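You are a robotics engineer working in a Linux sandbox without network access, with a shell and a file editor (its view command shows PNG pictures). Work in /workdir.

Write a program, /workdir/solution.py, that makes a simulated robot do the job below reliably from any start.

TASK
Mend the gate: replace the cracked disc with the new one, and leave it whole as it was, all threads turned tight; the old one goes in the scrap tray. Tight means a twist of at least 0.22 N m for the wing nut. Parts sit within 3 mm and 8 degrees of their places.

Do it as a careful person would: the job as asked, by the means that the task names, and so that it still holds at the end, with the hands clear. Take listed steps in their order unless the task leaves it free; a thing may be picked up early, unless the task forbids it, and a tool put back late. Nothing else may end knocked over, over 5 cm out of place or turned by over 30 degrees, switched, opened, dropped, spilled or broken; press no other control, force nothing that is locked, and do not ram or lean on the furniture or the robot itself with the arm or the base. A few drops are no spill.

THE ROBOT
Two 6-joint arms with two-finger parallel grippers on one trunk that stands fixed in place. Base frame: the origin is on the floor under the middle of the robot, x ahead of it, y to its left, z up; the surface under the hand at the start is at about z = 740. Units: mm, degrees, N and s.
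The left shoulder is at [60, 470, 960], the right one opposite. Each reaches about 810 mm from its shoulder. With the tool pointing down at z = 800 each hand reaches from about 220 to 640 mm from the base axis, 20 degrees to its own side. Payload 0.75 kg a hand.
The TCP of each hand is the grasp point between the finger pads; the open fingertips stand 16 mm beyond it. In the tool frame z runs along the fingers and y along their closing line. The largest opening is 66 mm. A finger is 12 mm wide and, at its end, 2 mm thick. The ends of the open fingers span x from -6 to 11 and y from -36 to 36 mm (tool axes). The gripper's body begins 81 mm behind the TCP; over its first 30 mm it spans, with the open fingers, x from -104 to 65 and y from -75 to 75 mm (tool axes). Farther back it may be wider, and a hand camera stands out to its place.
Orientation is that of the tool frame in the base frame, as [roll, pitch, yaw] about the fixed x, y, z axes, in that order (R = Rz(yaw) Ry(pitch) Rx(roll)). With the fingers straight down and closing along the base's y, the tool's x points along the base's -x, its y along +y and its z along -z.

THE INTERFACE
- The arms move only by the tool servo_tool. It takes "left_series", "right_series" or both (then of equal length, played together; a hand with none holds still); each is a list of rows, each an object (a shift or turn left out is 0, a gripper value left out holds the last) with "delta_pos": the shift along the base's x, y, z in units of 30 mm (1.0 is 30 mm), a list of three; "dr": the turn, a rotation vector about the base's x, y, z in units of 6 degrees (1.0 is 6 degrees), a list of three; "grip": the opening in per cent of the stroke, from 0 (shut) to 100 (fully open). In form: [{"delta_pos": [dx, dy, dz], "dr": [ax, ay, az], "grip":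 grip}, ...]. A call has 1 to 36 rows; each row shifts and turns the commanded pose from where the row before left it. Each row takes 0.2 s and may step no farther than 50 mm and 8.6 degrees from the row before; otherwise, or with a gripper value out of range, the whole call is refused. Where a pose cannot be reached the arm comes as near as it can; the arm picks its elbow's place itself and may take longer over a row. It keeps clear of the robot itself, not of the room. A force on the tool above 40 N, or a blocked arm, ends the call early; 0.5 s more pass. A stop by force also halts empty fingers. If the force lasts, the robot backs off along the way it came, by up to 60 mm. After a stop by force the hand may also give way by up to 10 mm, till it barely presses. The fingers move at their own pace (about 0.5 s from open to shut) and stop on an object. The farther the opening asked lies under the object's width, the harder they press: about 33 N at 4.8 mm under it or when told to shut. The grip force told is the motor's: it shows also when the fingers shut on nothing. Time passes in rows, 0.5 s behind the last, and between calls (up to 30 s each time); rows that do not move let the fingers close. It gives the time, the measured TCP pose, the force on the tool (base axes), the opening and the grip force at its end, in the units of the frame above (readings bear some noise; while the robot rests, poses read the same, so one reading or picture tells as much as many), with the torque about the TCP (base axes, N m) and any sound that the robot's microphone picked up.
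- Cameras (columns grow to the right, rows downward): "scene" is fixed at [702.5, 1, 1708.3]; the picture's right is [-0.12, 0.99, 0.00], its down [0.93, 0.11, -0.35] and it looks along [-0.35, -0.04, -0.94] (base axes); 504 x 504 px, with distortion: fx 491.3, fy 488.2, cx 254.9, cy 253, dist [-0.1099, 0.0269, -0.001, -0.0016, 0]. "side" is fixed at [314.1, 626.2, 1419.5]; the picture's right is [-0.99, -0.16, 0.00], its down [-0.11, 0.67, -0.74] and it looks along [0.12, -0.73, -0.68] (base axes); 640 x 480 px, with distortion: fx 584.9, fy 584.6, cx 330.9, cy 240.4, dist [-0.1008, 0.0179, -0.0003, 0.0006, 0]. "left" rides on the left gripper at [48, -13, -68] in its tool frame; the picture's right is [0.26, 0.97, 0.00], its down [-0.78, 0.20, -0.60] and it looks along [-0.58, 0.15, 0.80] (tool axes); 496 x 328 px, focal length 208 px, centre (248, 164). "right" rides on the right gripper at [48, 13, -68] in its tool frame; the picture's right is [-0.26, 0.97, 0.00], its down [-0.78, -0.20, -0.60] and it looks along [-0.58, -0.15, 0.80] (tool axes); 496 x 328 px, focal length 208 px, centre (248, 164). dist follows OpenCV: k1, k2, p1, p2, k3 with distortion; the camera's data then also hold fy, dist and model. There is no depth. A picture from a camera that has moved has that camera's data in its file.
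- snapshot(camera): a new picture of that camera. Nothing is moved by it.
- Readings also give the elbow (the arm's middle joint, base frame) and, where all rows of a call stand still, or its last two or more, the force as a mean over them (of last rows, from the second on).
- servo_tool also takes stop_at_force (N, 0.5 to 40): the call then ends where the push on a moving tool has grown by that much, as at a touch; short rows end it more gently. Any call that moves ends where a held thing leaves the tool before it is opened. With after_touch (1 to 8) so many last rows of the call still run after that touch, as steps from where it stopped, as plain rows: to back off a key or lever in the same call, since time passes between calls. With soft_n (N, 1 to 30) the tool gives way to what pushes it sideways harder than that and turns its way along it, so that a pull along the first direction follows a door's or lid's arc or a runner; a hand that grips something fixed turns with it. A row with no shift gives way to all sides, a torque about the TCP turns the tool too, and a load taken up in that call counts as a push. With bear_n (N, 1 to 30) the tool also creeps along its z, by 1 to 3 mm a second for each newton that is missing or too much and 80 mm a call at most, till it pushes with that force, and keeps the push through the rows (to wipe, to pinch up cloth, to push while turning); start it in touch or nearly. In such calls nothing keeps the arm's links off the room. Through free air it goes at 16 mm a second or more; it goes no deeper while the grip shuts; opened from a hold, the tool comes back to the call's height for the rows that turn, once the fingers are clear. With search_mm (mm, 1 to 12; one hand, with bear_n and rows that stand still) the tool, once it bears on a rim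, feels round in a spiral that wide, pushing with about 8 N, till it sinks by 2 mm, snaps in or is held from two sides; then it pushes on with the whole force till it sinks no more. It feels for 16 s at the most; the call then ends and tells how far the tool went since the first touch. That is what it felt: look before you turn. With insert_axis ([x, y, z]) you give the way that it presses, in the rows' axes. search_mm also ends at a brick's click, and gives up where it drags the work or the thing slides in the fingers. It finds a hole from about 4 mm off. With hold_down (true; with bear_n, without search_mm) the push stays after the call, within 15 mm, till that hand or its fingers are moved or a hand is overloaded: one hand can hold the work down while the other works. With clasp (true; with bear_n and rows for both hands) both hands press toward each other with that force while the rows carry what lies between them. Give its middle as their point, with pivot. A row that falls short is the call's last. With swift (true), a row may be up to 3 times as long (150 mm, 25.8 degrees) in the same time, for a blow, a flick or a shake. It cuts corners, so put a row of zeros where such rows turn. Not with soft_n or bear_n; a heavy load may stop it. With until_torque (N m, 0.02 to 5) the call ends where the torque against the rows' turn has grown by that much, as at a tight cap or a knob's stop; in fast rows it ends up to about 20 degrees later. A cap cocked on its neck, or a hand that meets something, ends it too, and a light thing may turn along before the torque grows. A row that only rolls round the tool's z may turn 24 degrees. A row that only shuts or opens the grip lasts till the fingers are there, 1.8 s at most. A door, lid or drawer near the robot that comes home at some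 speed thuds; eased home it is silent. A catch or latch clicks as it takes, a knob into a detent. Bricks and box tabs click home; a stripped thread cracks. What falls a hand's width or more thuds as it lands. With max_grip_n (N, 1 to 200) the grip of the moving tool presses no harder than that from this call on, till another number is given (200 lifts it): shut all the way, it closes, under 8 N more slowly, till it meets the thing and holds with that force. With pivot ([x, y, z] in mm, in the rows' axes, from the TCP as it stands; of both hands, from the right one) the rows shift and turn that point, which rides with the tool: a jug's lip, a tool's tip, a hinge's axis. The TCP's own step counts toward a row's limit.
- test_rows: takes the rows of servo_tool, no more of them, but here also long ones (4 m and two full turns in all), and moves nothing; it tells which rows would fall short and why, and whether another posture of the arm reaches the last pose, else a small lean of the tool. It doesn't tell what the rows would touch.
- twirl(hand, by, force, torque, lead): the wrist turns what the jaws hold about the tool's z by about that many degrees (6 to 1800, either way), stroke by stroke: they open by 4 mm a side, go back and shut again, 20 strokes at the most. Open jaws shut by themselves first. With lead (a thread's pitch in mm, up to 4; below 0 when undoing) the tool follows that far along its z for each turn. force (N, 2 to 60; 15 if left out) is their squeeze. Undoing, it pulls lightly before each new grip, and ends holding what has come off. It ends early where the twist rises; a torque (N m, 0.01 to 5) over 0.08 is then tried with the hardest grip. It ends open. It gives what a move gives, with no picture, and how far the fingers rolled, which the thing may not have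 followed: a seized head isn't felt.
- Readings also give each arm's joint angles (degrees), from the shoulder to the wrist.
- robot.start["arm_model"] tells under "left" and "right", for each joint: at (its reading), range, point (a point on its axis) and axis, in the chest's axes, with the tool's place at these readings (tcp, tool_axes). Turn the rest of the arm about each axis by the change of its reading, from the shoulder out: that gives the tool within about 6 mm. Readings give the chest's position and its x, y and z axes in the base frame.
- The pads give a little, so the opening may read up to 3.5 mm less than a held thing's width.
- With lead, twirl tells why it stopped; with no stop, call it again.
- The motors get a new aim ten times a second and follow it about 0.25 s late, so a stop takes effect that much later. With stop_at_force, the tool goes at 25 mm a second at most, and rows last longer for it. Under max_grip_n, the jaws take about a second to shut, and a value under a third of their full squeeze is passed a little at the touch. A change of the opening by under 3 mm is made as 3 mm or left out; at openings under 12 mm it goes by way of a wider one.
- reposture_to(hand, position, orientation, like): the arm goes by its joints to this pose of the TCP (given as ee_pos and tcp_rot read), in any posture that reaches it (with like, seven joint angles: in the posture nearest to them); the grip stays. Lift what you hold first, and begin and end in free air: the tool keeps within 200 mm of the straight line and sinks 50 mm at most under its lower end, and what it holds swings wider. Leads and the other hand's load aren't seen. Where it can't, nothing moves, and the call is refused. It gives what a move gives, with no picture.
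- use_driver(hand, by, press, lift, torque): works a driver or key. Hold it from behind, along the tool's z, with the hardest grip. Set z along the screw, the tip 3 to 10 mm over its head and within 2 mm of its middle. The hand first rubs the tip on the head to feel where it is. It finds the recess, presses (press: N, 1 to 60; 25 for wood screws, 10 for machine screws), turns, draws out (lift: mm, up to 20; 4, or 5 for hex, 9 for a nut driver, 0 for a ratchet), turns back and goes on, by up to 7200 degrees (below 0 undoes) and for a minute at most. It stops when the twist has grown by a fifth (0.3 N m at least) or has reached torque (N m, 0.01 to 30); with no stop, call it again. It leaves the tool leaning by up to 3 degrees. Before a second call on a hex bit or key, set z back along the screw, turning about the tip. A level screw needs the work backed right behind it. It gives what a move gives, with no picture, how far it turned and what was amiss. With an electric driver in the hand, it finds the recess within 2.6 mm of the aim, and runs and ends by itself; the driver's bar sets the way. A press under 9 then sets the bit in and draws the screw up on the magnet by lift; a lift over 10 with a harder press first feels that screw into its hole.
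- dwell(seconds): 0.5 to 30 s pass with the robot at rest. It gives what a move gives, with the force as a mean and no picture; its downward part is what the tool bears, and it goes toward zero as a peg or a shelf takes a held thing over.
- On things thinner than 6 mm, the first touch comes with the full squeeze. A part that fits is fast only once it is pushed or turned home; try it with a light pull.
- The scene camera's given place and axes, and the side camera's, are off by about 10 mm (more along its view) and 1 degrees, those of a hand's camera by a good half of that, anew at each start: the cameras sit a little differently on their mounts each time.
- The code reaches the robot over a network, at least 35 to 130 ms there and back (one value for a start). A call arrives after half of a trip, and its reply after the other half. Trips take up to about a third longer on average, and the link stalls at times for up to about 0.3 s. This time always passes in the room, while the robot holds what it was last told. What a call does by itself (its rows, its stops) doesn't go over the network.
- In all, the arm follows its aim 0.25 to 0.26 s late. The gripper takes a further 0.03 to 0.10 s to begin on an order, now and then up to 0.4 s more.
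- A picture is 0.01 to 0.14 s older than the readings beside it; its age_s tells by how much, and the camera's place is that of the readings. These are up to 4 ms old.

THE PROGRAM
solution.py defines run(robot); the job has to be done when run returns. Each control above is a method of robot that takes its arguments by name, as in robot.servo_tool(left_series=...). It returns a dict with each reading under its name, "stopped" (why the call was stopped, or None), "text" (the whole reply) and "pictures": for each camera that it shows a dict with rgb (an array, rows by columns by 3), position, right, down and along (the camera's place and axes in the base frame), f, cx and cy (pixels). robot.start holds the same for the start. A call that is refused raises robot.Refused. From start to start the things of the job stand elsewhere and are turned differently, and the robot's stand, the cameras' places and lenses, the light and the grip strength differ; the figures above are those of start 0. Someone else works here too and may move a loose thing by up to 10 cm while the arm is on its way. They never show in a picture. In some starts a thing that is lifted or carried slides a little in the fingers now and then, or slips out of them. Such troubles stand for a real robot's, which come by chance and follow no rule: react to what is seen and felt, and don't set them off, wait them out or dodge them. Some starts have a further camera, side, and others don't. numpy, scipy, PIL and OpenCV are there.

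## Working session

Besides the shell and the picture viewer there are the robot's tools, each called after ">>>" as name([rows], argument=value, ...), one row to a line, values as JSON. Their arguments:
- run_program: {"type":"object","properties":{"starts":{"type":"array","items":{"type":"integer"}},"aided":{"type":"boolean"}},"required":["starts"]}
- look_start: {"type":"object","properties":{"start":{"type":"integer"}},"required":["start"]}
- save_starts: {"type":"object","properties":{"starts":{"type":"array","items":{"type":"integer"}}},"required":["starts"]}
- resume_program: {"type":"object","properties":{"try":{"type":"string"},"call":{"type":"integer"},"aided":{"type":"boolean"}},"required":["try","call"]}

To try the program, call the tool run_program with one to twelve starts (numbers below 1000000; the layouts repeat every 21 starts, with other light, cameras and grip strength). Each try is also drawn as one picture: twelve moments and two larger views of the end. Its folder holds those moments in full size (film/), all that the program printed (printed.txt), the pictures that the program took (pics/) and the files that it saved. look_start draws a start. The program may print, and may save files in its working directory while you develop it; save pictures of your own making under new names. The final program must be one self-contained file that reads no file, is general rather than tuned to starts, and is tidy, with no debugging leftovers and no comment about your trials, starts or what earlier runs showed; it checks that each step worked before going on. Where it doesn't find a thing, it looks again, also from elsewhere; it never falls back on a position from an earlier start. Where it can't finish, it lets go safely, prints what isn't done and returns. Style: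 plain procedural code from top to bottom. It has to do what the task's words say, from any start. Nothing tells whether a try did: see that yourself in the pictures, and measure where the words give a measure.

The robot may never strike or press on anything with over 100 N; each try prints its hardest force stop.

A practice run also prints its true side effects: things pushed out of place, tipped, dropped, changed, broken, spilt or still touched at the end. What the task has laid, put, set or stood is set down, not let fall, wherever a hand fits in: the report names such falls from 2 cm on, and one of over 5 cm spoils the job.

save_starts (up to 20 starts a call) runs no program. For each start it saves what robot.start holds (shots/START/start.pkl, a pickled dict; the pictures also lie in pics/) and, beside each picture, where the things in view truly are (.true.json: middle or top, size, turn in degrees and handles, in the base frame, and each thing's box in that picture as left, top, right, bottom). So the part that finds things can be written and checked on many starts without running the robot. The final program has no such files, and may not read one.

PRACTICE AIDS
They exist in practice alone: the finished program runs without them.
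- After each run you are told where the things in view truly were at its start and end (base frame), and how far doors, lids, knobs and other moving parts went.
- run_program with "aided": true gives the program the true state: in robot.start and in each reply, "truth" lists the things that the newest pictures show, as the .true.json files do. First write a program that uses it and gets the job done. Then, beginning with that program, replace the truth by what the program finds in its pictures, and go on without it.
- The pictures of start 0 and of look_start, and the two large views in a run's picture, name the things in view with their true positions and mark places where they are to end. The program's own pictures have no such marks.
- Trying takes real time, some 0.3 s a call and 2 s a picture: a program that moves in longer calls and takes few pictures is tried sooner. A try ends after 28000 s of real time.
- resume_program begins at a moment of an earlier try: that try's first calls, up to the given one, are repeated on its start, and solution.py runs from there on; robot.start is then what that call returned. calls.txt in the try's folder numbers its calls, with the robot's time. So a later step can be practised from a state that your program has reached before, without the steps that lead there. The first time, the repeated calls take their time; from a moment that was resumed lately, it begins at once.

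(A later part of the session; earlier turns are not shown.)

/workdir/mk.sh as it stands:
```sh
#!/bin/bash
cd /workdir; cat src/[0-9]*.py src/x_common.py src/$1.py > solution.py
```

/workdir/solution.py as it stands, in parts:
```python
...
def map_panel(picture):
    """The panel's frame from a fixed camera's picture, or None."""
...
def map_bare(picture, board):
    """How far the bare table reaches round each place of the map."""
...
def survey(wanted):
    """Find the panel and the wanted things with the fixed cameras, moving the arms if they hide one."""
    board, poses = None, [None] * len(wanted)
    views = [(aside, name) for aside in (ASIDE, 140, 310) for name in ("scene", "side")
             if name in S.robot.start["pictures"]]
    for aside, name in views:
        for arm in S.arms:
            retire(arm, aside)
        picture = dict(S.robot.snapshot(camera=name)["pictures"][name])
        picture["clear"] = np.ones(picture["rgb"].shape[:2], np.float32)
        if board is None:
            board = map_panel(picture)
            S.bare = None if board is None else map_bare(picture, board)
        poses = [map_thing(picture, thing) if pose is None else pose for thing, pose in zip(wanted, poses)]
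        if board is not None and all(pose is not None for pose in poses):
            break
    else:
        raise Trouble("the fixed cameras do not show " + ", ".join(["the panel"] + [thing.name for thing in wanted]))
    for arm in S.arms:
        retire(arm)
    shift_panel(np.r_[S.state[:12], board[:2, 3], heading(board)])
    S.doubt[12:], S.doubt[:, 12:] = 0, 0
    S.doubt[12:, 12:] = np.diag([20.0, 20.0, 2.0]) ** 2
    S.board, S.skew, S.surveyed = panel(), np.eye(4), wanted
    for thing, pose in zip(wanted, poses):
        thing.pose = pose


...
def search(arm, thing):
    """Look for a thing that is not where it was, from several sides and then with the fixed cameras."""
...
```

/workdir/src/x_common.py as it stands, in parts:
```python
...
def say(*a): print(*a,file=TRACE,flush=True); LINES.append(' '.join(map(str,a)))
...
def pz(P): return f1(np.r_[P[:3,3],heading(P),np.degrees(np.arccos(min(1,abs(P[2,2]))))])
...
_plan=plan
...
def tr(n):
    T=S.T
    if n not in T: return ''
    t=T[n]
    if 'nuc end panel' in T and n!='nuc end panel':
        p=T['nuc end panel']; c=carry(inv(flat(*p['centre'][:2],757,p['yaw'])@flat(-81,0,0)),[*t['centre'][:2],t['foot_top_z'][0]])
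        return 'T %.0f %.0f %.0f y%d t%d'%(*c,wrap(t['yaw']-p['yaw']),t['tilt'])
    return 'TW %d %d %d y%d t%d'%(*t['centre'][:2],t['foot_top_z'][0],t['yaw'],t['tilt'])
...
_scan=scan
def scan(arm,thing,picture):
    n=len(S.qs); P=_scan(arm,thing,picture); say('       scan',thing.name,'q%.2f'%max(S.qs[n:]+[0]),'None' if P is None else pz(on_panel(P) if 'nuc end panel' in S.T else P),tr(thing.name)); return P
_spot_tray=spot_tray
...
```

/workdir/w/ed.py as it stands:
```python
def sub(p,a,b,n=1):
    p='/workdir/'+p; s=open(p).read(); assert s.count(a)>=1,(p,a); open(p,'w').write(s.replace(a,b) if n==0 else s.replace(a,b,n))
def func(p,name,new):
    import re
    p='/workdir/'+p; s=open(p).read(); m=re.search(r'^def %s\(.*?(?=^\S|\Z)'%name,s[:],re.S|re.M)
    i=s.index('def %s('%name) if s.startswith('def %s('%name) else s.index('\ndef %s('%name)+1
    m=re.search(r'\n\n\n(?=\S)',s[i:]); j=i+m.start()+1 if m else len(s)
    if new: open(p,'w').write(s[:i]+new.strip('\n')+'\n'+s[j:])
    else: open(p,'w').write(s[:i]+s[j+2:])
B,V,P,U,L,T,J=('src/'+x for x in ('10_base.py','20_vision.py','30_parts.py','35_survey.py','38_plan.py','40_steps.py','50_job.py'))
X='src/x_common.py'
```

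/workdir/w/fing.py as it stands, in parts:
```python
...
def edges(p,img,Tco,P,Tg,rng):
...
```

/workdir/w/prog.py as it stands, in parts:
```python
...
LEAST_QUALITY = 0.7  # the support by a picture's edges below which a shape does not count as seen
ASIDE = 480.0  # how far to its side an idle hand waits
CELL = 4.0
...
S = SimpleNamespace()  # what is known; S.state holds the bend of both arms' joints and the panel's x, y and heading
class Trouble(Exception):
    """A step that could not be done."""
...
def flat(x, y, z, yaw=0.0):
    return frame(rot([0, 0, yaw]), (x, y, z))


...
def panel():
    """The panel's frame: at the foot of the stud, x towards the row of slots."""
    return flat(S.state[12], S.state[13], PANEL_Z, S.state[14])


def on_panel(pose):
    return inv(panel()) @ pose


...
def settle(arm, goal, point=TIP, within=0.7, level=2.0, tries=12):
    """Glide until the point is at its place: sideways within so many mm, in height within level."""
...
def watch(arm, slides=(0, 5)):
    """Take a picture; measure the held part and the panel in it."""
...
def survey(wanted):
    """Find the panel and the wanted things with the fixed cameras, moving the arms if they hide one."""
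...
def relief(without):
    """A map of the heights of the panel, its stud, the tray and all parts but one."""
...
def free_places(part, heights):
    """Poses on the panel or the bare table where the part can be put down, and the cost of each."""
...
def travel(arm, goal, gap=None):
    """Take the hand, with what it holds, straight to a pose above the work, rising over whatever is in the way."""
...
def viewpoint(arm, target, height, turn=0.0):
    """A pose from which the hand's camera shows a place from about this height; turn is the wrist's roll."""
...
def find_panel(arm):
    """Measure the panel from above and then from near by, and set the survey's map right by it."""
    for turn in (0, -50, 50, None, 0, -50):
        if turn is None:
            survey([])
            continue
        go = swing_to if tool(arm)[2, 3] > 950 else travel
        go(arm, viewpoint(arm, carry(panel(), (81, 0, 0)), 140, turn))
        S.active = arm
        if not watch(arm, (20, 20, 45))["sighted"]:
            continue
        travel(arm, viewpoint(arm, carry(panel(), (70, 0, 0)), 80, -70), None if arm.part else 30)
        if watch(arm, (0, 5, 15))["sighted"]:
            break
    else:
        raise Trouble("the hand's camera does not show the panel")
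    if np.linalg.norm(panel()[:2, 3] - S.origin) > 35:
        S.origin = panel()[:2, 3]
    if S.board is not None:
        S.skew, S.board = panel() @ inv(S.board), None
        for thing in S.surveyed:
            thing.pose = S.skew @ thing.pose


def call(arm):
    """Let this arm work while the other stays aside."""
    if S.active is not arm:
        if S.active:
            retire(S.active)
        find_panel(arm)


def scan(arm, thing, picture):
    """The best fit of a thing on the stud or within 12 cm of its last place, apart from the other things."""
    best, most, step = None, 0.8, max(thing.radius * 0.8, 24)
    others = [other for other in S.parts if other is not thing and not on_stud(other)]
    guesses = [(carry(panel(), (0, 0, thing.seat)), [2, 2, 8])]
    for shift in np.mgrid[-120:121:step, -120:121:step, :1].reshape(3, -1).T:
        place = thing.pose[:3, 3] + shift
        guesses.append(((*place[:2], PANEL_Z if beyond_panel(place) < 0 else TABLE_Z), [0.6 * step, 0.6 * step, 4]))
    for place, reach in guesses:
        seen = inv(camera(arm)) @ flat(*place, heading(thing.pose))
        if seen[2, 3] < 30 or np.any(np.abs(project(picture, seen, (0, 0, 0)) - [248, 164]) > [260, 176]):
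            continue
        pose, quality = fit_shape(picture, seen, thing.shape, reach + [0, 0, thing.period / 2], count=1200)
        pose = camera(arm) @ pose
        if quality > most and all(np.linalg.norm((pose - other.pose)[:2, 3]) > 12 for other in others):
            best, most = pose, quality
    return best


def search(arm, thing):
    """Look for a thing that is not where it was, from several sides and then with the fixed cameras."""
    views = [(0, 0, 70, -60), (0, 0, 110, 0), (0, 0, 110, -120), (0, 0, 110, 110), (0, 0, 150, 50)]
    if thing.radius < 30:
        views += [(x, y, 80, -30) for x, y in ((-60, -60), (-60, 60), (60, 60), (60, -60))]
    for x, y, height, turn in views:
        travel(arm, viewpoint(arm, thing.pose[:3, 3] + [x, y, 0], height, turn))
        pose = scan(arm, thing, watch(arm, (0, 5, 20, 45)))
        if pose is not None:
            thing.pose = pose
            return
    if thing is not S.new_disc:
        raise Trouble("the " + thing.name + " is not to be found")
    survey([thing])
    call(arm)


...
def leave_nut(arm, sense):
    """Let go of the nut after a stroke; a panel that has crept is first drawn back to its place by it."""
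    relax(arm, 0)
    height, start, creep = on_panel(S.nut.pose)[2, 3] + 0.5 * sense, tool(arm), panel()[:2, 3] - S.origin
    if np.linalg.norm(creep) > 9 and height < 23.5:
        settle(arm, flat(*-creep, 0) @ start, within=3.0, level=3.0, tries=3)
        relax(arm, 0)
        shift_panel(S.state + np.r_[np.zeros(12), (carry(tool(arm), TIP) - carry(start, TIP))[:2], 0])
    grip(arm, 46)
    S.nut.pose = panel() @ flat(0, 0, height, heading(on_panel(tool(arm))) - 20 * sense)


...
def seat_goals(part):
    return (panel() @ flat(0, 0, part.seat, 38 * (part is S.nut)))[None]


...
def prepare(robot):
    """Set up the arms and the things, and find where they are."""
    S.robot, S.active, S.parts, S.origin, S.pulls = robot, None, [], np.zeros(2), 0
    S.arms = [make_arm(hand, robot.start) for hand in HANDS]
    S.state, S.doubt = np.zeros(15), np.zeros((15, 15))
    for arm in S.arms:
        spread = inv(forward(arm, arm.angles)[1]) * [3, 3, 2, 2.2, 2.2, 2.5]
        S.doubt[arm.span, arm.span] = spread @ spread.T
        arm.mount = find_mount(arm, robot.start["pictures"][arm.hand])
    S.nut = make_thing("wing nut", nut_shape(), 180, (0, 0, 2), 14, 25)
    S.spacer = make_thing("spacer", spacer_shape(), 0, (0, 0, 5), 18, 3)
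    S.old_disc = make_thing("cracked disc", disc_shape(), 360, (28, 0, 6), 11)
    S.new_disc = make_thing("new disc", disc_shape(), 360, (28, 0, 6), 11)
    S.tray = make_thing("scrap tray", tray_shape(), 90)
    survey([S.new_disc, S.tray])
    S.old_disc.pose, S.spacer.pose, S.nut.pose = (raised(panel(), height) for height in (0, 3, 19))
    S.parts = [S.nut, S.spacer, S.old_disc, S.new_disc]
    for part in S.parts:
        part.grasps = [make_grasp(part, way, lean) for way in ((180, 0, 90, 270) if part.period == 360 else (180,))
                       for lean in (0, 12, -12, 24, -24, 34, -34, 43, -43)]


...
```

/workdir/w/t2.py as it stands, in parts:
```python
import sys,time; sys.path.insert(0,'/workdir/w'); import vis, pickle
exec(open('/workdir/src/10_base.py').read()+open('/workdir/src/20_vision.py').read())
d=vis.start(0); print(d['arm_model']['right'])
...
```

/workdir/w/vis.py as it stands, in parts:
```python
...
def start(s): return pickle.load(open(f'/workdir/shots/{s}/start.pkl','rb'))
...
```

>>> run_program(starts=[52,53,56,57,61], aided=true)

```text
start 52: the program ran to its end; ended at 813 s after 698 calls; force stops 0; side effects: none; picture: runs/050_start52/film.png
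truly, at the start (base frame, mm): nuc end panel middle [392.0, -62.0, 763.0], turned -81.0 degrees; new disc middle [429.0, 149.0, 749.0], turned -103.0 degrees; spacer middle [380.0, 18.0, 768.0], turned -81.0 degrees; wing nut middle [380.0, 18.0, 786.0], turned -81.0 degrees; cracked disc middle [380.0, 18.0, 766.0], turned -81.0 degrees; scrap top [375.0, -345.0, 744.0], turned -90.0 degrees; scrap tray middle [375.0, -345.0, 755.0], turned -90.0 degrees
truly, at the end (base frame, mm): nuc end panel middle [389.0, -54.0, 763.0], turned -83.0 degrees; new disc middle [379.0, 26.0, 766.0], turned -83.0 degrees; spacer middle [379.0, 27.0, 768.0], turned -117.0 degrees; wing nut middle [379.0, 27.0, 786.0], turned -79.0 degrees; cracked disc middle [375.0, -344.0, 753.0], turned -60.0 degrees; scrap top [375.0, -345.0, 744.0], turned -90.0 degrees; scrap tray middle [375.0, -345.0, 755.0], turned -90.0 degrees; honey section middle [358.0, -719.0, 794.0], turned -91.0 degrees; honey section middle [270.0, -715.0, 794.0], turned -88.0 degrees; honey section middle [446.0, -715.0, 794.0], turned -89.0 degrees; honey section middle [534.0, -719.0, 794.0], turned -92.0 degrees
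The gate is mended.
make_trip=9 survey=1 find_panel=3 draw_off False=1 line_up=3 [2.2 3.1 4.4 5.9]

start 53: the program ran to its end; ended at 873 s after 764 calls; force stops 0; side effects: none; picture: runs/050_start53/film.png
truly, at the start (base frame, mm): nuc end panel middle [372.0, -118.0, 763.0], turned -95.0 degrees; new disc middle [571.0, 71.0, 749.0], turned 44.0 degrees; spacer middle [379.0, -37.0, 768.0], turned -95.0 degrees; wing nut middle [379.0, -37.0, 786.0], turned -95.0 degrees; cracked disc middle [379.0, -37.0, 766.0], turned -95.0 degrees; scrap top [425.0, -345.0, 744.0], turned -90.0 degrees; scrap tray middle [425.0, -345.0, 755.0], turned -90.0 degrees; entrance gate leaflet middle [798.0, -190.0, 873.0], turned -82.0 degrees
truly, at the end (base frame, mm): nuc end panel middle [367.0, -122.0, 763.0], turned -97.0 degrees; new disc middle [377.0, -42.0, 766.0], turned -98.0 degrees; spacer middle [377.0, -41.0, 768.0], turned -123.0 degrees; wing nut middle [376.0, -42.0, 786.0], turned -99.0 degrees; cracked disc middle [425.0, -345.0, 753.0], turned -75.0 degrees; scrap top [425.0, -345.0, 744.0], turned -90.0 degrees; scrap tray middle [425.0, -345.0, 755.0], turned -90.0 degrees; honey section middle [320.0, -715.0, 794.0], turned -88.0 degrees; honey section middle [408.0, -719.0, 794.0], turned -91.0 degrees; honey section middle [496.0, -715.0, 794.0], turned -89.0 degrees; honey section middle [584.0, -719.0, 794.0], turned -92.0 degrees
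The gate is mended.
make_trip=10 survey=1 find_panel=3 draw_off False=1 line_up=3 [3.1 3.6 5.4 5.9]

start 56: the program ran to its end; ended at 796 s after 716 calls; force stops 0; side effects: none; picture: runs/050_start56/film.png
truly, at the start (base frame, mm): nuc end panel middle [358.0, 6.0, 763.0], turned -96.0 degrees; new disc middle [399.0, 227.0, 749.0], turned -51.0 degrees; spacer middle [367.0, 87.0, 768.0], turned -96.0 degrees; wing nut middle [367.0, 87.0, 786.0], turned -96.0 degrees; cracked disc middle [367.0, 87.0, 766.0], turned -96.0 degrees; scrap top [375.0, -345.0, 744.0], turned -90.0 degrees; scrap tray middle [375.0, -345.0, 755.0], turned -90.0 degrees; entrance gate leaflet middle [721.0, -76.0, 873.0], turned -92.0 degrees
truly, at the end (base frame, mm): nuc end panel middle [354.0, 15.0, 763.0], turned -95.0 degrees; new disc middle [361.0, 95.0, 766.0], turned -95.0 degrees; spacer middle [361.0, 95.0, 768.0], turned -89.0 degrees; wing nut middle [361.0, 95.0, 786.0], turned -108.0 degrees; cracked disc middle [374.0, -346.0, 753.0], turned -30.0 degrees; scrap top [375.0, -345.0, 744.0], turned -90.0 degrees; scrap tray middle [375.0, -345.0, 755.0], turned -90.0 degrees; honey section middle [358.0, -719.0, 794.0], turned -91.0 degrees; honey section middle [270.0, -715.0, 794.0], turned -88.0 degrees; honey section middle [446.0, -715.0, 794.0], turned -89.0 degrees; honey section middle [534.0, -719.0, 794.0], turned -92.0 degrees
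The gate is mended.
make_trip=9 FAIL=2 survey=1 find_panel=3 draw_off False=1 line_up=3 [4.2 3.4 4.2 5.2]

start 57: the program ran to its end; ended at 767 s after 698 calls; force stops 0; side effects: none; picture: runs/050_start57/film.png
truly, at the start (base frame, mm): nuc end panel middle [421.0, -50.0, 763.0], turned -84.0 degrees; new disc middle [570.0, 177.0, 749.0], turned 108.0 degrees; spacer middle [412.0, 31.0, 768.0], turned -84.0 degrees; wing nut middle [412.0, 31.0, 786.0], turned -84.0 degrees; cracked disc middle [412.0, 31.0, 766.0], turned -84.0 degrees; scrap top [425.0, -295.0, 744.0], turned -90.0 degrees; scrap tray middle [425.0, -295.0, 755.0], turned -90.0 degrees
truly, at the end (base frame, mm): nuc end panel middle [420.0, -39.0, 763.0], turned -85.0 degrees; new disc middle [413.0, 42.0, 766.0], turned -86.0 degrees; spacer middle [412.0, 42.0, 768.0], turned -92.0 degrees; wing nut middle [412.0, 42.0, 786.0], turned -76.0 degrees; cracked disc middle [426.0, -295.0, 753.0], turned -45.0 degrees; scrap top [425.0, -295.0, 744.0], turned -90.0 degrees; honey section middle [320.0, -665.0, 794.0], turned -88.0 degrees; honey section middle [408.0, -669.0, 794.0], turned -91.0 degrees; honey section middle [496.0, -665.0, 794.0], turned -89.0 degrees; scrap tray middle [425.0, -295.0, 755.0], turned -90.0 degrees; honey section middle [584.0, -669.0, 794.0], turned -92.0 degrees
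The gate is mended.
make_trip=9 survey=1 find_panel=3 draw_off False=1 line_up=3 [2.8 3.7 4.6 4.5]

start 61: the program ran to its end; ended at 922 s after 877 calls; force stops 0; side effects: none; picture: runs/050_start61/film.png
truly, at the start (base frame, mm): nuc end panel middle [464.0, 45.0, 763.0], turned -58.0 degrees; new disc middle [535.0, 285.0, 749.0], turned -12.0 degrees; spacer middle [421.0, 114.0, 768.0], turned -58.0 degrees; wing nut middle [421.0, 114.0, 786.0], turned -58.0 degrees; cracked disc middle [421.0, 114.0, 766.0], turned -58.0 degrees; scrap top [425.0, -195.0, 744.0], turned -90.0 degrees; scrap tray middle [425.0, -195.0, 755.0], turned -90.0 degrees; entrance gate leaflet middle [808.0, 110.0, 873.0], turned -96.0 degrees
truly, at the end (base frame, mm): nuc end panel middle [452.0, 68.0, 763.0], turned -57.0 degrees; new disc middle [407.0, 136.0, 766.0], turned -57.0 degrees; spacer middle [407.0, 136.0, 768.0], turned -61.0 degrees; wing nut middle [407.0, 136.0, 786.0], turned -52.0 degrees; cracked disc middle [426.0, -199.0, 753.0], turned -45.0 degrees; scrap top [425.0, -195.0, 744.0], turned -90.0 degrees; honey section middle [320.0, -565.0, 794.0], turned -88.0 degrees; honey section middle [408.0, -569.0, 794.0], turned -91.0 degrees; honey section middle [496.0, -565.0, 794.0], turned -89.0 degrees; honey section middle [584.0, -569.0, 794.0], turned -92.0 degrees; scrap tray middle [425.0, -195.0, 755.0], turned -90.0 degrees; section crate middle [496.0, -790.0, 777.0], turned -90.0 degrees
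The gate is mended.
make_trip=11 survey=1 find_panel=3 draw_off False=1 line_up=4 [1.7 3.3 4.1 3.9]
```

```bash
cd /workdir && python w/sum.py 050 | cut -c1-200; for s in 52 53 56 57 61; do f=runs/050_start$s/trace.txt; echo -n "$s: "; n=$(grep -n "PROVOKE" $f | head -1 | cut -d: -f1); m=$(grep -n "== put_aside spacer" $f | cut -d: -f1); sed -n "$n,${m}p" $f | grep "PROV\|== ease\|draw_off\|roll.*gap 1[0-9]" | sed 's/.*Tz //; s/ *== ease_out.*/E/; s/== draw_off.*/D/; s/ //g' | tr '\n' ' '; echo; done; grep -n "^==" runs/050_start61/trace.txt | tail -16 | tr '\n' ' '
```

```text
050_start52 creep max 29 end 9 yaw 2 tries [1, 1, 1] NO 8 nut:draw!@199
050_start53 creep max 13 end 6 yaw 2 tries [1, 1, 1] NO 8 nut:draw!@194
050_start56 creep max 12 end 10 yaw 3 tries [1, 1, 1] NO 7 nut:draw!@200
050_start57 creep max 15 end 11 yaw 1 tries [1, 1, 1] NO 10 nut:draw!@194
050_start61 creep max 34 end 26 yaw 5 tries [1, 2, 1] NO 10 nut:draw!@197 spac:line!@485
52: PROVOKE 0.05 E -0.09 -0.34 0.03 -0.06 -0.03 -0.06 -0.03 -0.05 -0.02 PROVOKE2 0.06 D ==!draw_offFalse E -0.06 -0.06 -0.06 -0.03 -0.05 -0.04 E -0.05 -0.09 -0.09 0.02 -0.07 -0.07 D 
53: PROVOKE 0.08 E -0.07 -0.09 -0.06 -0.09 -0.05 0.01 PROVOKE2 0.02 D ==!draw_offFalse E -0.01 -0.05 -0.06 -0.1 -0.01 -0.03 E -0.1 -0.01 -0.1 -0.04 -0.07 -0.09 D 
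56: PROVOKE 0.06 E -0.06 -0.04 -0.09 -0.04 -0.08 -0.13 PROVOKE2 0.04 D ==!draw_offFalse E -0.11 -0.14 -0.15 -0.11 -0.1 -0.09 E -0.04 -0.11 -0.14 -0.1 0.01 -0.08 D 
57: PROVOKE 0.05 E -0.02 -0.04 -0.05 -0.11 -0.07 -0.04 PROVOKE2 0.01 D ==!draw_offFalse E -0.04 -0.05 -0.05 -0.05 -0.02 -0.02 E -0.03 -0.05 0.01 -0.01 -0.01 0.0 D 
61: PROVOKE -0.05 E -0.09 -0.38 -0.02 -0.12 -0.01 -0.06 -0.14 -0.07 -0.05 PROVOKE2 0.03 D ==!draw_offFalse E -0.1 -0.09 -0.04 -0.1 -0.08 -0.09 E -0.06 -0.1 -0.13 -0.11 -0.09 -0.09 D 
425:== put_on spacer 426:== make_trip spacer 431:== take left spacer  439:== thread_on left 440:== line_up left 485:==! line_up False 486:== line_up left 508:== slide_down left 520:== put_on wing nut 521:== make_trip wing nut 526:== take left wing nut  534:== thread_on left 535:== line_up left 556:== slide_down left 562:== do_up_nut left 812:== gate_is_whole left 
```

```bash
cd /workdir && f=runs/050_start61/trace.txt; sed -n '562,812p' $f | grep "spot wing" | sed 's/.*q\([0-9.]*\) *\[\([^]]*\)\] T /\2|/; s/ 0.0|/|/' | awk '{printf "%s %s;", $3,$(NF-2)" "$(NF-1)}'; echo; sed -n '562,812p' $f | grep "watch" | sed 's/.*TW //; s/ 740 / /; s/ t0//' | tr '\n' ';'; echo; sed -n '700,730p' $f | sed 's/  */ /g; s/tilt \[[^]]*\] //' | cut -c1-90
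```

```text
24.7 25 y37;24.5 25 y-72;23.5 24 y117;22.7 24 y-53;22.4 23 y108;21.8 23 y-63;21.0 22 y128;21.7 22 y-72;20.7 21 y117;19.8 21 y-52;19.4 20 y125;19.1 20 y-60;19.1 19 y116;
447 68 y-55;447 68 y-55;449 67 y-56;449 67 y-56;451 66 y-55;451 66 y-55;453 65 y-55;453 65 y-55;455 64 y-55;455 64 y-55;449 69 y-54;449 69 y-54;452 67 y-54;452 67 y-54;454 67 y-54;454 67 y-54;456 65 y-54;456 65 y-54;453 69 y-54;453 69 y-54;454 68 y-54;454 68 y-54;458 67 y-53;458 67 y-53;455 70 y-53;455 70 y-53;
 797 #749 roll l [8.5 0.4 37.1] yaw 100 gap 46.0 Fz 0.0 Tz -0.01 
 watch 123 + (95, 97) [455.8 71.2 -53.4] TW 456 65 740 y-54 t0
 spot wing nut q1.05 [0.2 -0.2 20.7 117.0 0.0] T 1 0 21 y117 t0
 798 #751 settle l [-0.8 0.1 37.7] yaw 100 gap 46.0 Fz 0.3 Tz 0.09 
 watch 124 + (82, 84) [455.9 71.1 -53.5] TW 456 65 740 y-54 t0
 801 #753 roll l [-1.1 1.0 37.5] yaw -75 gap 46.0 Fz 1.1 Tz -0.09 
 803 #755 settle l [0.8 -0.1 25.0] yaw -75 gap 46.0 Fz 1.3 Tz -0.04 
 805 #756 grip l [0.5 -0.2 24.9] yaw -75 gap 12.5 Fz 0.0 Tz -0.01 
 806 #757 press l [0.5 -0.1 24.8] yaw -75 gap 12.5 Fz 7.7 Tz -0.01 
 807 #758 roll l [0.4 -0.0 24.2] yaw -104 gap 12.2 Fz 8.7 Tz 0.03 
 808 #759 roll l [0.5 -0.1 24.1] yaw -134 gap 12.2 Fz 11.3 Tz 0.06 
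 809 #760 roll l [0.3 -0.1 24.0] yaw -164 gap 12.2 Fz 10.6 Tz 0.07 
 810 #761 roll l [0.2 -0.1 23.9] yaw 166 gap 12.2 Fz 9.7 Tz 0.0 
 812 #762 roll l [0.3 0.0 23.7] yaw 136 gap 12.2 Fz 9.4 Tz 0.04 
 813 #763 roll l [0.4 -0.1 23.8] yaw 106 gap 12.2 Fz 7.9 Tz 0.06 
 816 #766 settle l [-7.0 -1.5 23.9] yaw 106 gap 12.2 Fz -0.7 Tz 0.05 
 818 #768 grip l [3.1 0.9 26.4] yaw 106 gap 46.0 Fz 0.1 Tz 0.0 
 818 #769 lift l [7.4 1.8 34.5] yaw 106 gap 46.0 Fz -1.6 Tz -0.01 
 819 #770 roll l [7.8 2.0 35.6] yaw 100 gap 46.0 Fz -0.4 Tz 0.08 
 watch 125 + (90, 93) [452.4 74.8 -53.1] TW 453 69 740 y-54 t0
 spot wing nut q1.21 [0.2 -0.3 19.8 128.1 0.0] T 0 -1 21 y-52 t0
 820 #772 settle l [-0.6 0.7 36.1] yaw 99 gap 46.0 Fz -0.9 Tz 0.01 
 watch 126 + (81, 84) [452.5 74.9 -53.2] TW 453 69 740 y-54 t0
 823 #774 roll l [-0.4 -0.2 36.3] yaw -65 gap 46.0 Fz -0.6 Tz -0.05 
 825 #776 settle l [0.2 1.7 23.2] yaw -63 gap 46.0 Fz 1.1 Tz 0.08 
 827 #777 grip l [-0.0 1.4 23.0] yaw -64 gap 12.5 Fz 0.8 Tz -0.01 
 828 #778 press l [-0.0 1.5 22.8] yaw -64 gap 12.5 Fz 12.7 Tz -0.05 
 829 #779 roll l [0.1 1.9 22.5] yaw -78 gap 12.2 Fz 9.7 Tz 0.05 
 830 #780 roll l [0.1 1.9 22.4] yaw -93 gap 12.2 Fz 11.3 Tz 0.01 
 830 #781 roll l [0.2 1.8 22.2] yaw -108 gap 12.2 Fz 8.8 Tz -0.02 
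 831 #782 roll l [0.4 1.5 22.2] yaw -123 gap 12.2 Fz 12.4 Tz 0.04 
```

```bash
cd /workdir && f=runs/050_start61/trace.txt; sed -n '1,562p' $f | grep "watch.*TW\|^== \(put_\|scrap\|undo\|draw_off\|find_p\|slide\)" | sed 's/.*TW \([0-9-]*\) \([0-9-]*\) .*/\1,\2/; s/== //' | uniq | tr '\n' ' '; echo; python w/sum.py 044 2>/dev/null | cut -c1-120
```

```text
put_aside wing nut find_panel left 464,45 undo_nut left 464,45 462,47 461,49 460,49 460,50 459,52 459,51 458,52 457,55 456,55 456,56 456,59 draw_off left 456,59 454,60 undo_nut left 454,60 453,61 452,63 draw_off left 451,63 put_aside spacer 451,63 draw_off left 452,63 451,64 450,65 scrap cracked disc 450,65 draw_off left 450,65 449,66 448,68 447,69 445,71 find_panel right 445,71 put_on new disc find_panel left 445,71 slide_down left 444,72 445,70 put_on spacer 445,70 slide_down left 445,71 447,69 448,68 put_on wing nut 448,68 slide_down left 447,68 
044_start112 creep max 12 end 9 yaw 7 tries [1, 1, 1] NO 10 
044_start113 creep max 9 end 7 yaw 2 tries [1, 1, 1] NO 8 
044_start114 creep max 19 end 13 yaw 2 tries [1, 1, 1] NO 15 
044_start115 creep max 19 end 11 yaw 2 tries [1, 1, 1] NO 5 
044_start116 creep max 19 end 16 yaw 3 tries [1, 1, 1] NO 7 
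044_start117 creep max 5 end 1 yaw 2 tries [1, 1, 1] NO 6 
044_start118 creep max 19 end 7 yaw 4 tries [1, 1, 1] NO 12 
044_start119 creep max 0 end 0 yaw 0 tries [] NO 5 
044_start120 creep max 16 end 10 yaw 2 tries [1, 1, 1] NO 8 
044_start121 creep max 22 end 4 yaw 3 tries [1, 1, 1] NO 11 
044_start122 creep max 11 end 7 yaw 2 tries [1, 1, 1] NO 12 
044_start123 creep max 10 end 4 yaw 4 tries [1, 1, 1] NO 11 
```

```bash
cd /workdir && cat > w/e37.py <<'E'
from ed import *
sub(T,'''    if np.linalg.norm(panel()[:2, 3] - S.origin) > 35:
        S.origin''','''    if S.origin is None:
        S.origin''')
sub(J,'robot, None, [], np.zeros(2), 0','robot, None, [], None, 0')
sub(T,'''    """Let go of the nut after a stroke; a panel that has crept is first drawn back to its place by it."""''',
'''    """Let go of the nut after a stroke; a panel that has crept is first drawn back towards its place by it."""''')
sub(T,'''    if np.linalg.norm(creep) > 9 and height < 23.5:
        settle(arm, flat(*-creep, 0) @ start, within=3.0, level=3.0, tries=3)
''','''    if 9 < np.linalg.norm(creep) < 55 and height < 23.5:
        back = -creep * min(1, 14 / np.linalg.norm(creep))
        settle(arm, flat(*back, 0) @ start, within=3.0, level=3.0, tries=3)
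''')
sub(T,'''    """The best fit of a thing on the stud or within 12 cm of its last place, apart from the other things."""
    best, most, step = None, 0.8, max(thing.radius * 0.8, 24)''','''    """The best fit of a thing on the stud or within 12 cm of its last place, apart from the other things.

    Gives its pose and the support of its edges."""
    best, most, step = None, 0.0, max(thing.radius * 0.8, 24)''')
sub(T,'''            best, most = pose, quality
    return best
''','''            best, most = pose, quality
    return best, most
''')
sub(T,'''    for x, y, height, turn in views:
        travel(arm, viewpoint(arm, thing.pose[:3, 3] + [x, y, 0], height, turn))
        pose = scan(arm, thing, watch(arm, (0, 5, 20, 45)))
        if pose is not None:
            thing.pose = pose
            return
    if thing is not S.new_disc:
        raise Trouble("the " + thing.name + " is not to be found")
    survey([thing])
    call(arm)
''','''    best, most = None, 0.8
    for x, y, height, turn in views:
        travel(arm, viewpoint(arm, thing.pose[:3, 3] + [x, y, 0], height, turn))
        pose, quality = scan(arm, thing, watch(arm, (0, 5, 20, 45)))
        if quality > most:
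            best, most = pose, quality
        if most > SURE_QUALITY:
            break
    if best is not None:
        thing.pose = best
    elif thing is S.new_disc:
        survey([thing])
        call(arm)
    else:
        raise Trouble("the " + thing.name + " is not to be found")
''')
sub(B,'ASIDE = 480.0','SURE_QUALITY = 1.05  # and above which no second look is needed\nASIDE = 480.0')
sub(X,'''P=_scan(arm,thing,picture); say(''','''P,Q=_scan(arm,thing,picture); say(''')
sub(X,'''pz(on_panel(P) if 'nuc end panel' in S.T else P),tr(thing.name)); return P''','''pz(on_panel(P) if 'nuc end panel' in S.T else P),tr(thing.name)); return P,Q''')
E
cd w && python e37.py && cd .. && cat > src/x15.py <<'E'


_put_on=put_on
def put_on(part):
    r=np.random.default_rng(int(abs(S.robot.start['left_ee_pos'][0])*10)+len(part.name))
    if not hasattr(part,'fooled'):
        part.fooled=1
        places,costs=free_places(part,relief(part))
        d=np.linalg.norm((places[:,:2,3]-part.pose[:2,3]),axis=1)
        ok=np.flatnonzero((d>50)&(d<100))
        for k in r.permutation(ok)[:40]:
            keep=part.pose; part.pose=places[k]@flat(0,0,0,0)
            if _plan(part,seat_goals(part),part.grasps[:3],True) is not None: say('   FOOL',part.name,pz(on_panel(keep)),'->',pz(on_panel(part.pose))); break
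            part.pose=keep
    _put_on(part)
E
./mk.sh x15
```

```text
(no output)
```

>>> run_program(starts=[70,71,72,73,74,75], aided=true)

```text
start 70: the program ran to its end; ended at 888 s after 769 calls; force stops 0; side effects: none; picture: runs/051_start70/film.png
truly, at the start (base frame, mm): nuc end panel middle [454.0, -112.0, 763.0], turned -89.0 degrees; new disc middle [504.0, 154.0, 749.0], turned 70.0 degrees; spacer middle [454.0, -31.0, 768.0], turned -89.0 degrees; wing nut middle [454.0, -31.0, 786.0], turned -89.0 degrees; cracked disc middle [454.0, -31.0, 766.0], turned -89.0 degrees; scrap top [475.0, -345.0, 744.0], turned -90.0 degrees; scrap tray middle [475.0, -345.0, 755.0], turned -90.0 degrees
truly, at the end (base frame, mm): nuc end panel middle [456.0, -109.0, 763.0], turned -90.0 degrees; new disc middle [457.0, -29.0, 766.0], turned -90.0 degrees; spacer middle [457.0, -28.0, 768.0], turned -97.0 degrees; wing nut middle [456.0, -28.0, 786.0], turned -109.0 degrees; cracked disc middle [473.0, -348.0, 753.0], turned -75.0 degrees; scrap top [475.0, -345.0, 744.0], turned -90.0 degrees; honey section middle [370.0, -715.0, 794.0], turned -88.0 degrees; scrap tray middle [475.0, -345.0, 755.0], turned -90.0 degrees; honey section middle [458.0, -719.0, 794.0], turned -91.0 degrees; honey section middle [546.0, -715.0, 794.0], turned -89.0 degrees; honey section middle [634.0, -719.0, 794.0], turned -92.0 degrees
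The gate is mended.
make_trip=12 search=2 FAIL=2 survey=1 find_panel=3 line_up=3 [4.0 3.8 4.6 4.4]

start 71: the program ran to its end; ended at 847 s after 678 calls; force stops 0; side effects: none; picture: runs/051_start71/film.png
truly, at the start (base frame, mm): nuc end panel middle [337.0, -76.0, 763.0], turned -100.0 degrees; new disc middle [535.0, 66.0, 749.0], turned -5.0 degrees; spacer middle [351.0, 3.0, 768.0], turned -100.0 degrees; wing nut middle [351.0, 3.0, 786.0], turned -100.0 degrees; cracked disc middle [351.0, 3.0, 766.0], turned -100.0 degrees; scrap top [375.0, -395.0, 744.0], turned -90.0 degrees; scrap tray middle [375.0, -395.0, 755.0], turned -90.0 degrees; entrance gate leaflet middle [744.0, -170.0, 873.0], turned -94.0 degrees
truly, at the end (base frame, mm): nuc end panel middle [334.0, -77.0, 763.0], turned -100.0 degrees; new disc middle [348.0, 2.0, 766.0], turned -102.0 degrees; spacer middle [347.0, 2.0, 768.0], turned -99.0 degrees; wing nut middle [348.0, 2.0, 786.0], turned 77.0 degrees; cracked disc middle [376.0, -399.0, 753.0], turned -90.0 degrees; scrap top [375.0, -395.0, 744.0], turned -90.0 degrees; scrap tray middle [375.0, -395.0, 755.0], turned -90.0 degrees; honey section middle [358.0, -769.0, 794.0], turned -91.0 degrees; honey section middle [270.0, -765.0, 794.0], turned -88.0 degrees; honey section middle [446.0, -765.0, 794.0], turned -89.0 degrees; honey section middle [534.0, -769.0, 794.0], turned -92.0 degrees
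The gate is mended.
make_trip=12 search=2 FAIL=2 survey=1 find_panel=5 line_up=3 [3.1 3.5 3.9 4.8]

start 72: the program ran to its end; ended at 834 s after 700 calls; force stops 0; side effects: none; picture: runs/051_start72/film.png
truly, at the start (base frame, mm): nuc end panel middle [483.0, -158.0, 763.0], turned -88.0 degrees; new disc middle [533.0, 101.0, 749.0], turned 146.0 degrees; spacer middle [481.0, -77.0, 768.0], turned -88.0 degrees; wing nut middle [481.0, -77.0, 786.0], turned -88.0 degrees; cracked disc middle [481.0, -77.0, 766.0], turned -88.0 degrees; scrap top [525.0, -395.0, 744.0], turned -90.0 degrees; scrap tray middle [525.0, -395.0, 755.0], turned -90.0 degrees; entrance gate leaflet middle [762.0, -168.0, 873.0], turned -78.0 degrees
truly, at the end (base frame, mm): nuc end panel middle [470.0, -162.0, 763.0], turned -90.0 degrees; new disc middle [470.0, -82.0, 766.0], turned -91.0 degrees; spacer middle [470.0, -82.0, 768.0], turned -95.0 degrees; wing nut middle [471.0, -81.0, 786.0], turned -85.0 degrees; cracked disc middle [528.0, -393.0, 753.0], turned -75.0 degrees; scrap top [525.0, -395.0, 744.0], turned -90.0 degrees; scrap tray middle [525.0, -395.0, 755.0], turned -90.0 degrees; honey section middle [420.0, -765.0, 794.0], turned -88.0 degrees; honey section middle [508.0, -769.0, 794.0], turned -91.0 degrees; honey section middle [596.0, -765.0, 794.0], turned -89.0 degrees
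The gate is mended.
make_trip=12 search=3 FAIL=3 survey=1 find_panel=3 line_up=3 [2.0 3.4 4.6 5.2]

start 73: the program ran to its end; ended at 793 s after 657 calls; force stops 0; side effects: none; picture: runs/051_start73/film.png
truly, at the start (base frame, mm): nuc end panel middle [392.0, -62.0, 763.0], turned -81.0 degrees; new disc middle [429.0, 149.0, 749.0], turned -103.0 degrees; spacer middle [380.0, 18.0, 768.0], turned -81.0 degrees; wing nut middle [380.0, 18.0, 786.0], turned -81.0 degrees; cracked disc middle [380.0, 18.0, 766.0], turned -81.0 degrees; scrap top [375.0, -345.0, 744.0], turned -90.0 degrees; scrap tray middle [375.0, -345.0, 755.0], turned -90.0 degrees
truly, at the end (base frame, mm): nuc end panel middle [399.0, -57.0, 763.0], turned -83.0 degrees; new disc middle [387.0, 23.0, 766.0], turned -83.0 degrees; spacer middle [388.0, 23.0, 768.0], turned -100.0 degrees; wing nut middle [388.0, 24.0, 786.0], turned -81.0 degrees; cracked disc middle [379.0, -347.0, 753.0], turned -60.0 degrees; scrap top [375.0, -345.0, 744.0], turned -90.0 degrees; scrap tray middle [375.0, -345.0, 755.0], turned -90.0 degrees; honey section middle [358.0, -719.0, 794.0], turned -91.0 degrees; honey section middle [270.0, -715.0, 794.0], turned -88.0 degrees; honey section middle [446.0, -715.0, 794.0], turned -89.0 degrees
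The gate is mended.
make_trip=10 search=2 FAIL=2 survey=1 find_panel=3 line_up=3 [3.0 3.8 4.7 5.9]

start 74: the program ran to its end; ended at 860 s after 689 calls; force stops 0; side effects: none; picture: runs/051_start74/film.png
truly, at the start (base frame, mm): nuc end panel middle [372.0, -118.0, 763.0], turned -95.0 degrees; new disc middle [571.0, 71.0, 749.0], turned 44.0 degrees; spacer middle [379.0, -37.0, 768.0], turned -95.0 degrees; wing nut middle [379.0, -37.0, 786.0], turned -95.0 degrees; cracked disc middle [379.0, -37.0, 766.0], turned -95.0 degrees; scrap top [425.0, -345.0, 744.0], turned -90.0 degrees; scrap tray middle [425.0, -345.0, 755.0], turned -90.0 degrees
truly, at the end (base frame, mm): nuc end panel middle [362.0, -125.0, 763.0], turned -101.0 degrees; new disc middle [378.0, -45.0, 766.0], turned -100.0 degrees; spacer middle [378.0, -45.0, 768.0], turned -131.0 degrees; wing nut middle [378.0, -45.0, 786.0], turned 80.0 degrees; cracked disc middle [425.0, -346.0, 753.0], turned -75.0 degrees; scrap top [425.0, -345.0, 744.0], turned -90.0 degrees; scrap tray middle [425.0, -345.0, 755.0], turned -90.0 degrees; honey section middle [320.0, -715.0, 794.0], turned -88.0 degrees; honey section middle [408.0, -719.0, 794.0], turned -91.0 degrees; honey section middle [496.0, -715.0, 794.0], turned -89.0 degrees; honey section middle [584.0, -719.0, 794.0], turned -92.0 degrees
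The gate is mended.
make_trip=12 search=2 FAIL=2 survey=1 find_panel=3 line_up=3 [2.4 3.3 4.3 4.0]

start 75: the program ran to its end; ended at 847 s after 741 calls; force stops 0; side effects: none; picture: runs/051_start75/film.png
truly, at the start (base frame, mm): nuc end panel middle [411.0, 60.0, 763.0], turned -95.0 degrees; new disc middle [509.0, 262.0, 749.0], turned -4.0 degrees; spacer middle [418.0, 140.0, 768.0], turned -95.0 degrees; wing nut middle [418.0, 140.0, 786.0], turned -95.0 degrees; cracked disc middle [418.0, 140.0, 766.0], turned -95.0 degrees; scrap top [425.0, -195.0, 744.0], turned -90.0 degrees; scrap tray middle [425.0, -195.0, 755.0], turned -90.0 degrees
truly, at the end (base frame, mm): nuc end panel middle [405.0, 59.0, 763.0], turned -98.0 degrees; new disc middle [416.0, 139.0, 766.0], turned -98.0 degrees; spacer middle [417.0, 139.0, 768.0], turned -101.0 degrees; wing nut middle [416.0, 140.0, 786.0], turned -100.0 degrees; cracked disc middle [427.0, -197.0, 753.0], turned -61.0 degrees; scrap top [425.0, -195.0, 744.0], turned -90.0 degrees; honey section middle [320.0, -565.0, 794.0], turned -88.0 degrees; honey section middle [408.0, -569.0, 794.0], turned -91.0 degrees; honey section middle [496.0, -565.0, 794.0], turned -89.0 degrees; honey section middle [584.0, -569.0, 794.0], turned -92.0 degrees; scrap tray middle [425.0, -195.0, 755.0], turned -90.0 degrees; section crate middle [496.0, -790.0, 777.0], turned -90.0 degrees
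The gate is mended.
make_trip=13 search=2 FAIL=2 survey=1 find_panel=5 line_up=4 [3.7 3.7 5.7 6.4]
```

```bash
cd /workdir && grep -h "FOOL\|scan " runs/051_*/trace.txt | sed 's/  */ /g' | cut -c1-92; python w/sum.py 051 | cut -c1-150
```

```text
 FOOL spacer [77.7 45.4 0.0 -0.1 0.0] -> [80.1 141.2 -17.0 89.9 0.0]
 scan spacer q0.53 [77.2 45.5 3.2 -30.7 0.0] T 77 46 0 y4 t0
 scan spacer q1.27 [77.6 45.3 1.0 -30.8 0.0] T 77 46 0 y4 t0
 FOOL wing nut [89.5 -28.0 0.0 9.9 0.0] -> [79.8 32.3 0.0 -140.1 0.0]
 scan wing nut q1.23 [88.2 -27.9 2.5 10.1 0.0] T 89 -29 0 y11 t0
 FOOL spacer [135.7 22.8 0.0 30.1 0.0] -> [91.7 -66.4 0.0 -179.9 0.0]
 scan spacer q1.32 [136.2 22.9 -0.4 0.1 0.0] T 136 22 0 y33 t0
 FOOL wing nut [102.2 67.4 0.0 10.2 0.0] -> [120.2 -25.8 0.0 100.2 0.0]
 scan wing nut q1.26 [101.7 68.1 -0.6 11.6 0.0] T 102 67 0 y-170 t0
 scan new disc q1.45 [-275.4 111.9 -15.2 -128.3 0.0] T -276 115 -17 y-130 t0
 FOOL spacer [84.6 -0.2 0.0 -0.1 0.0] -> [124.3 -50.2 0.0 -60.1 0.0]
 scan spacer q0.75 [84.5 -0.0 -0.6 -0.1 0.0] T 84 -1 0 y-3 t0
 scan spacer q1.11 [84.3 0.2 -0.4 -0.1 0.0] T 84 -1 0 y-3 t0
 FOOL wing nut [70.9 -60.7 0.0 10.7 0.0] -> [91.3 11.8 0.0 -169.3 0.0]
 scan wing nut q1.39 [71.0 -60.6 -0.1 10.6 0.0] T 71 -61 0 y10 t0
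 FOOL spacer [-84.0 2.7 -14.9 1.2 0.0] -> [-83.7 -69.1 -17.0 -58.8 0.0]
 scan spacer q1.43 [-79.4 -0.0 -14.2 1.0 0.0] T -78 1 -17 y-3 t0
 FOOL wing nut [-24.5 73.2 0.0 10.7 0.0] -> [26.7 70.7 0.0 -169.3 0.0]
 scan wing nut q1.13 [-24.0 73.4 -1.7 -171.1 0.0] T -25 74 0 y11 t0
 FOOL spacer [32.0 82.1 0.0 0.2 0.0] -> [59.7 2.3 0.0 0.2 0.0]
 scan spacer q0.45 [28.3 -2.8 2.3 30.2 0.0] T 32 82 0 y-32 t0
 scan spacer q1.37 [32.8 81.1 1.0 30.2 0.0] T 32 82 0 y-32 t0
 FOOL wing nut [84.5 48.3 0.0 10.5 0.0] -> [32.5 61.0 0.0 -109.5 0.0]
 scan wing nut q1.42 [84.2 47.9 0.5 10.7 0.0] T 84 48 0 y-170 t0
 FOOL spacer [21.6 75.0 0.0 0.1 0.0] -> [-19.4 147.8 -17.0 0.1 0.0]
 scan spacer q0.32 [-32.2 228.7 -21.0 -60.3 0.0] T 21 74 0 y-1 t0
 scan spacer q1.27 [21.8 70.5 1.5 -58.6 0.0] T 21 74 0 y-1 t0
 FOOL wing nut [85.1 22.5 0.0 9.7 0.0] -> [182.7 10.6 0.0 69.7 0.0]
 scan wing nut q1.45 [84.0 22.7 -1.9 9.6 0.0] T 85 22 0 y9 t0
051_start70 creep max 9 end 4 yaw 1 tries [1, 1, 1] NO 11 spac:search@382 nut:search@449
051_start71 creep max 11 end 3 yaw 1 tries [1, 1, 1] NO 9 spac:search@357 nut:search@406
051_start72 creep max 23 end 14 yaw 2 tries [1, 1, 1] NO 9 disc:search@291 spac:search@368 nut:search@414
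051_start73 creep max 22 end 9 yaw 2 tries [1, 1, 1] NO 8 spac:search@332 nut:search@383
051_start74 creep max 16 end 12 yaw 6 tries [1, 1, 1] NO 7 spac:search@360 nut:search@416
051_start75 creep max 15 end 6 yaw 3 tries [2, 1, 1] NO 11 spac:search@395 nut:search@448
```

```bash
cd /workdir && cat > w/e38.py <<'E'
from ed import *
sub(U,'''            board = map_panel(picture)
            S.bare = None if board is None else map_bare(picture, board)
''','''            board, view = map_panel(picture), picture
''')
sub(U,'''    S.board, S.skew, S.surveyed = panel(), np.eye(4), wanted
''','''    S.board, S.bare, S.skew, S.surveyed = panel(), map_bare(view, board), np.eye(4), wanted
''')
E
cd w && python e38.py && cd .. && cat src/[0-9]*.py > solution.py && cp solution.py w/final_v2.py && python - <<'E'
import ast,re,builtins
src=open('/workdir/solution.py').read(); t=ast.parse(src)
defs=[n.name for n in t.body if isinstance(n,(ast.FunctionDef,ast.ClassDef))]+[x.id for n in t.body if isinstance(n,ast.Assign) for x in n.targets if isinstance(x,ast.Name)]
print('unused:',[d for d in defs if len(re.findall(r'\b%s\b'%d,src))<2],'dups:',{d for d in defs if defs.count(d)>1})
stored={n.id for n in ast.walk(t) if isinstance(n,ast.Name) and isinstance(n.ctx,ast.Store)}|{a.arg for n in ast.walk(t) if isinstance(n,ast.arguments) for a in n.args}|set(defs)|set(dir(builtins))|{'np','cv2','Rotation','SimpleNamespace','trouble'}
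print('undefined:',{n.id for n in ast.walk(t) if isinstance(n,ast.Name) and n.id not in stored})
print('long:',sum(len(l)>120 for l in src.split('\n')),'lines',src.count('\n'))
print([l.strip() for l in src.split('\n') if re.search(r'print\(|open\(|pickle|truth|trial|debug|TODO',l)])
E
sed -n '/^def survey/,/^# ---/p' solution.py
```

```text
unused: ['circle'] dups: set()
undefined: set()
long: 0 lines 1607
['print("Stopped:", trouble)', 'print("Not done: " + "; ".join(sorted(todo)) if todo else "The gate is mended.")']
def survey(wanted):
    """Find the panel and the wanted things with the fixed cameras, moving the arms if they hide one."""
    board, poses = None, [None] * len(wanted)
    views = [(aside, name) for aside in (ASIDE, 140, 310) for name in ("scene", "side")
             if name in S.robot.start["pictures"]]
    for aside, name in views:
        for arm in S.arms:
            retire(arm, aside)
        picture = dict(S.robot.snapshot(camera=name)["pictures"][name])
        picture["clear"] = np.ones(picture["rgb"].shape[:2], np.float32)
        if board is None:
            board, view = map_panel(picture), picture
        poses = [map_thing(picture, thing) if pose is None else pose for thing, pose in zip(wanted, poses)]
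        if board is not None and all(pose is not None for pose in poses):
            break
    else:
        raise Trouble("the fixed cameras do not show " + ", ".join(["the panel"] + [thing.name for thing in wanted]))
    for arm in S.arms:
        retire(arm)
    shift_panel(np.r_[S.state[:12], board[:2, 3], heading(board)])
    S.doubt[12:], S.doubt[:, 12:] = 0, 0
    S.doubt[12:, 12:] = np.diag([20.0, 20.0, 2.0]) ** 2
    S.board, S.bare, S.skew, S.surveyed = panel(), map_bare(view, board), np.eye(4), wanted
    for thing, pose in zip(wanted, poses):
        thing.pose = pose


# ---------------------------------------------------------------- room and reach
```

```bash
cd /workdir && python - <<'E'
import re
p='src/20_vision.py'; s=open(p).read()
s2=re.sub(r'def circle\(.*?\n\n\n','',s,count=1,flags=re.S); assert s2!=s and len(s)-len(s2)<400
open(p,'w').write(s2)
E
cat src/[0-9]*.py > solution.py && python -c "import solution" && rm -rf __pycache__ && cp solution.py w/final_v2.py && md5sum solution.py && grep -c circle solution.py
```

```text
85d26799422e2f660fc81915d82f8212  solution.py
0
```

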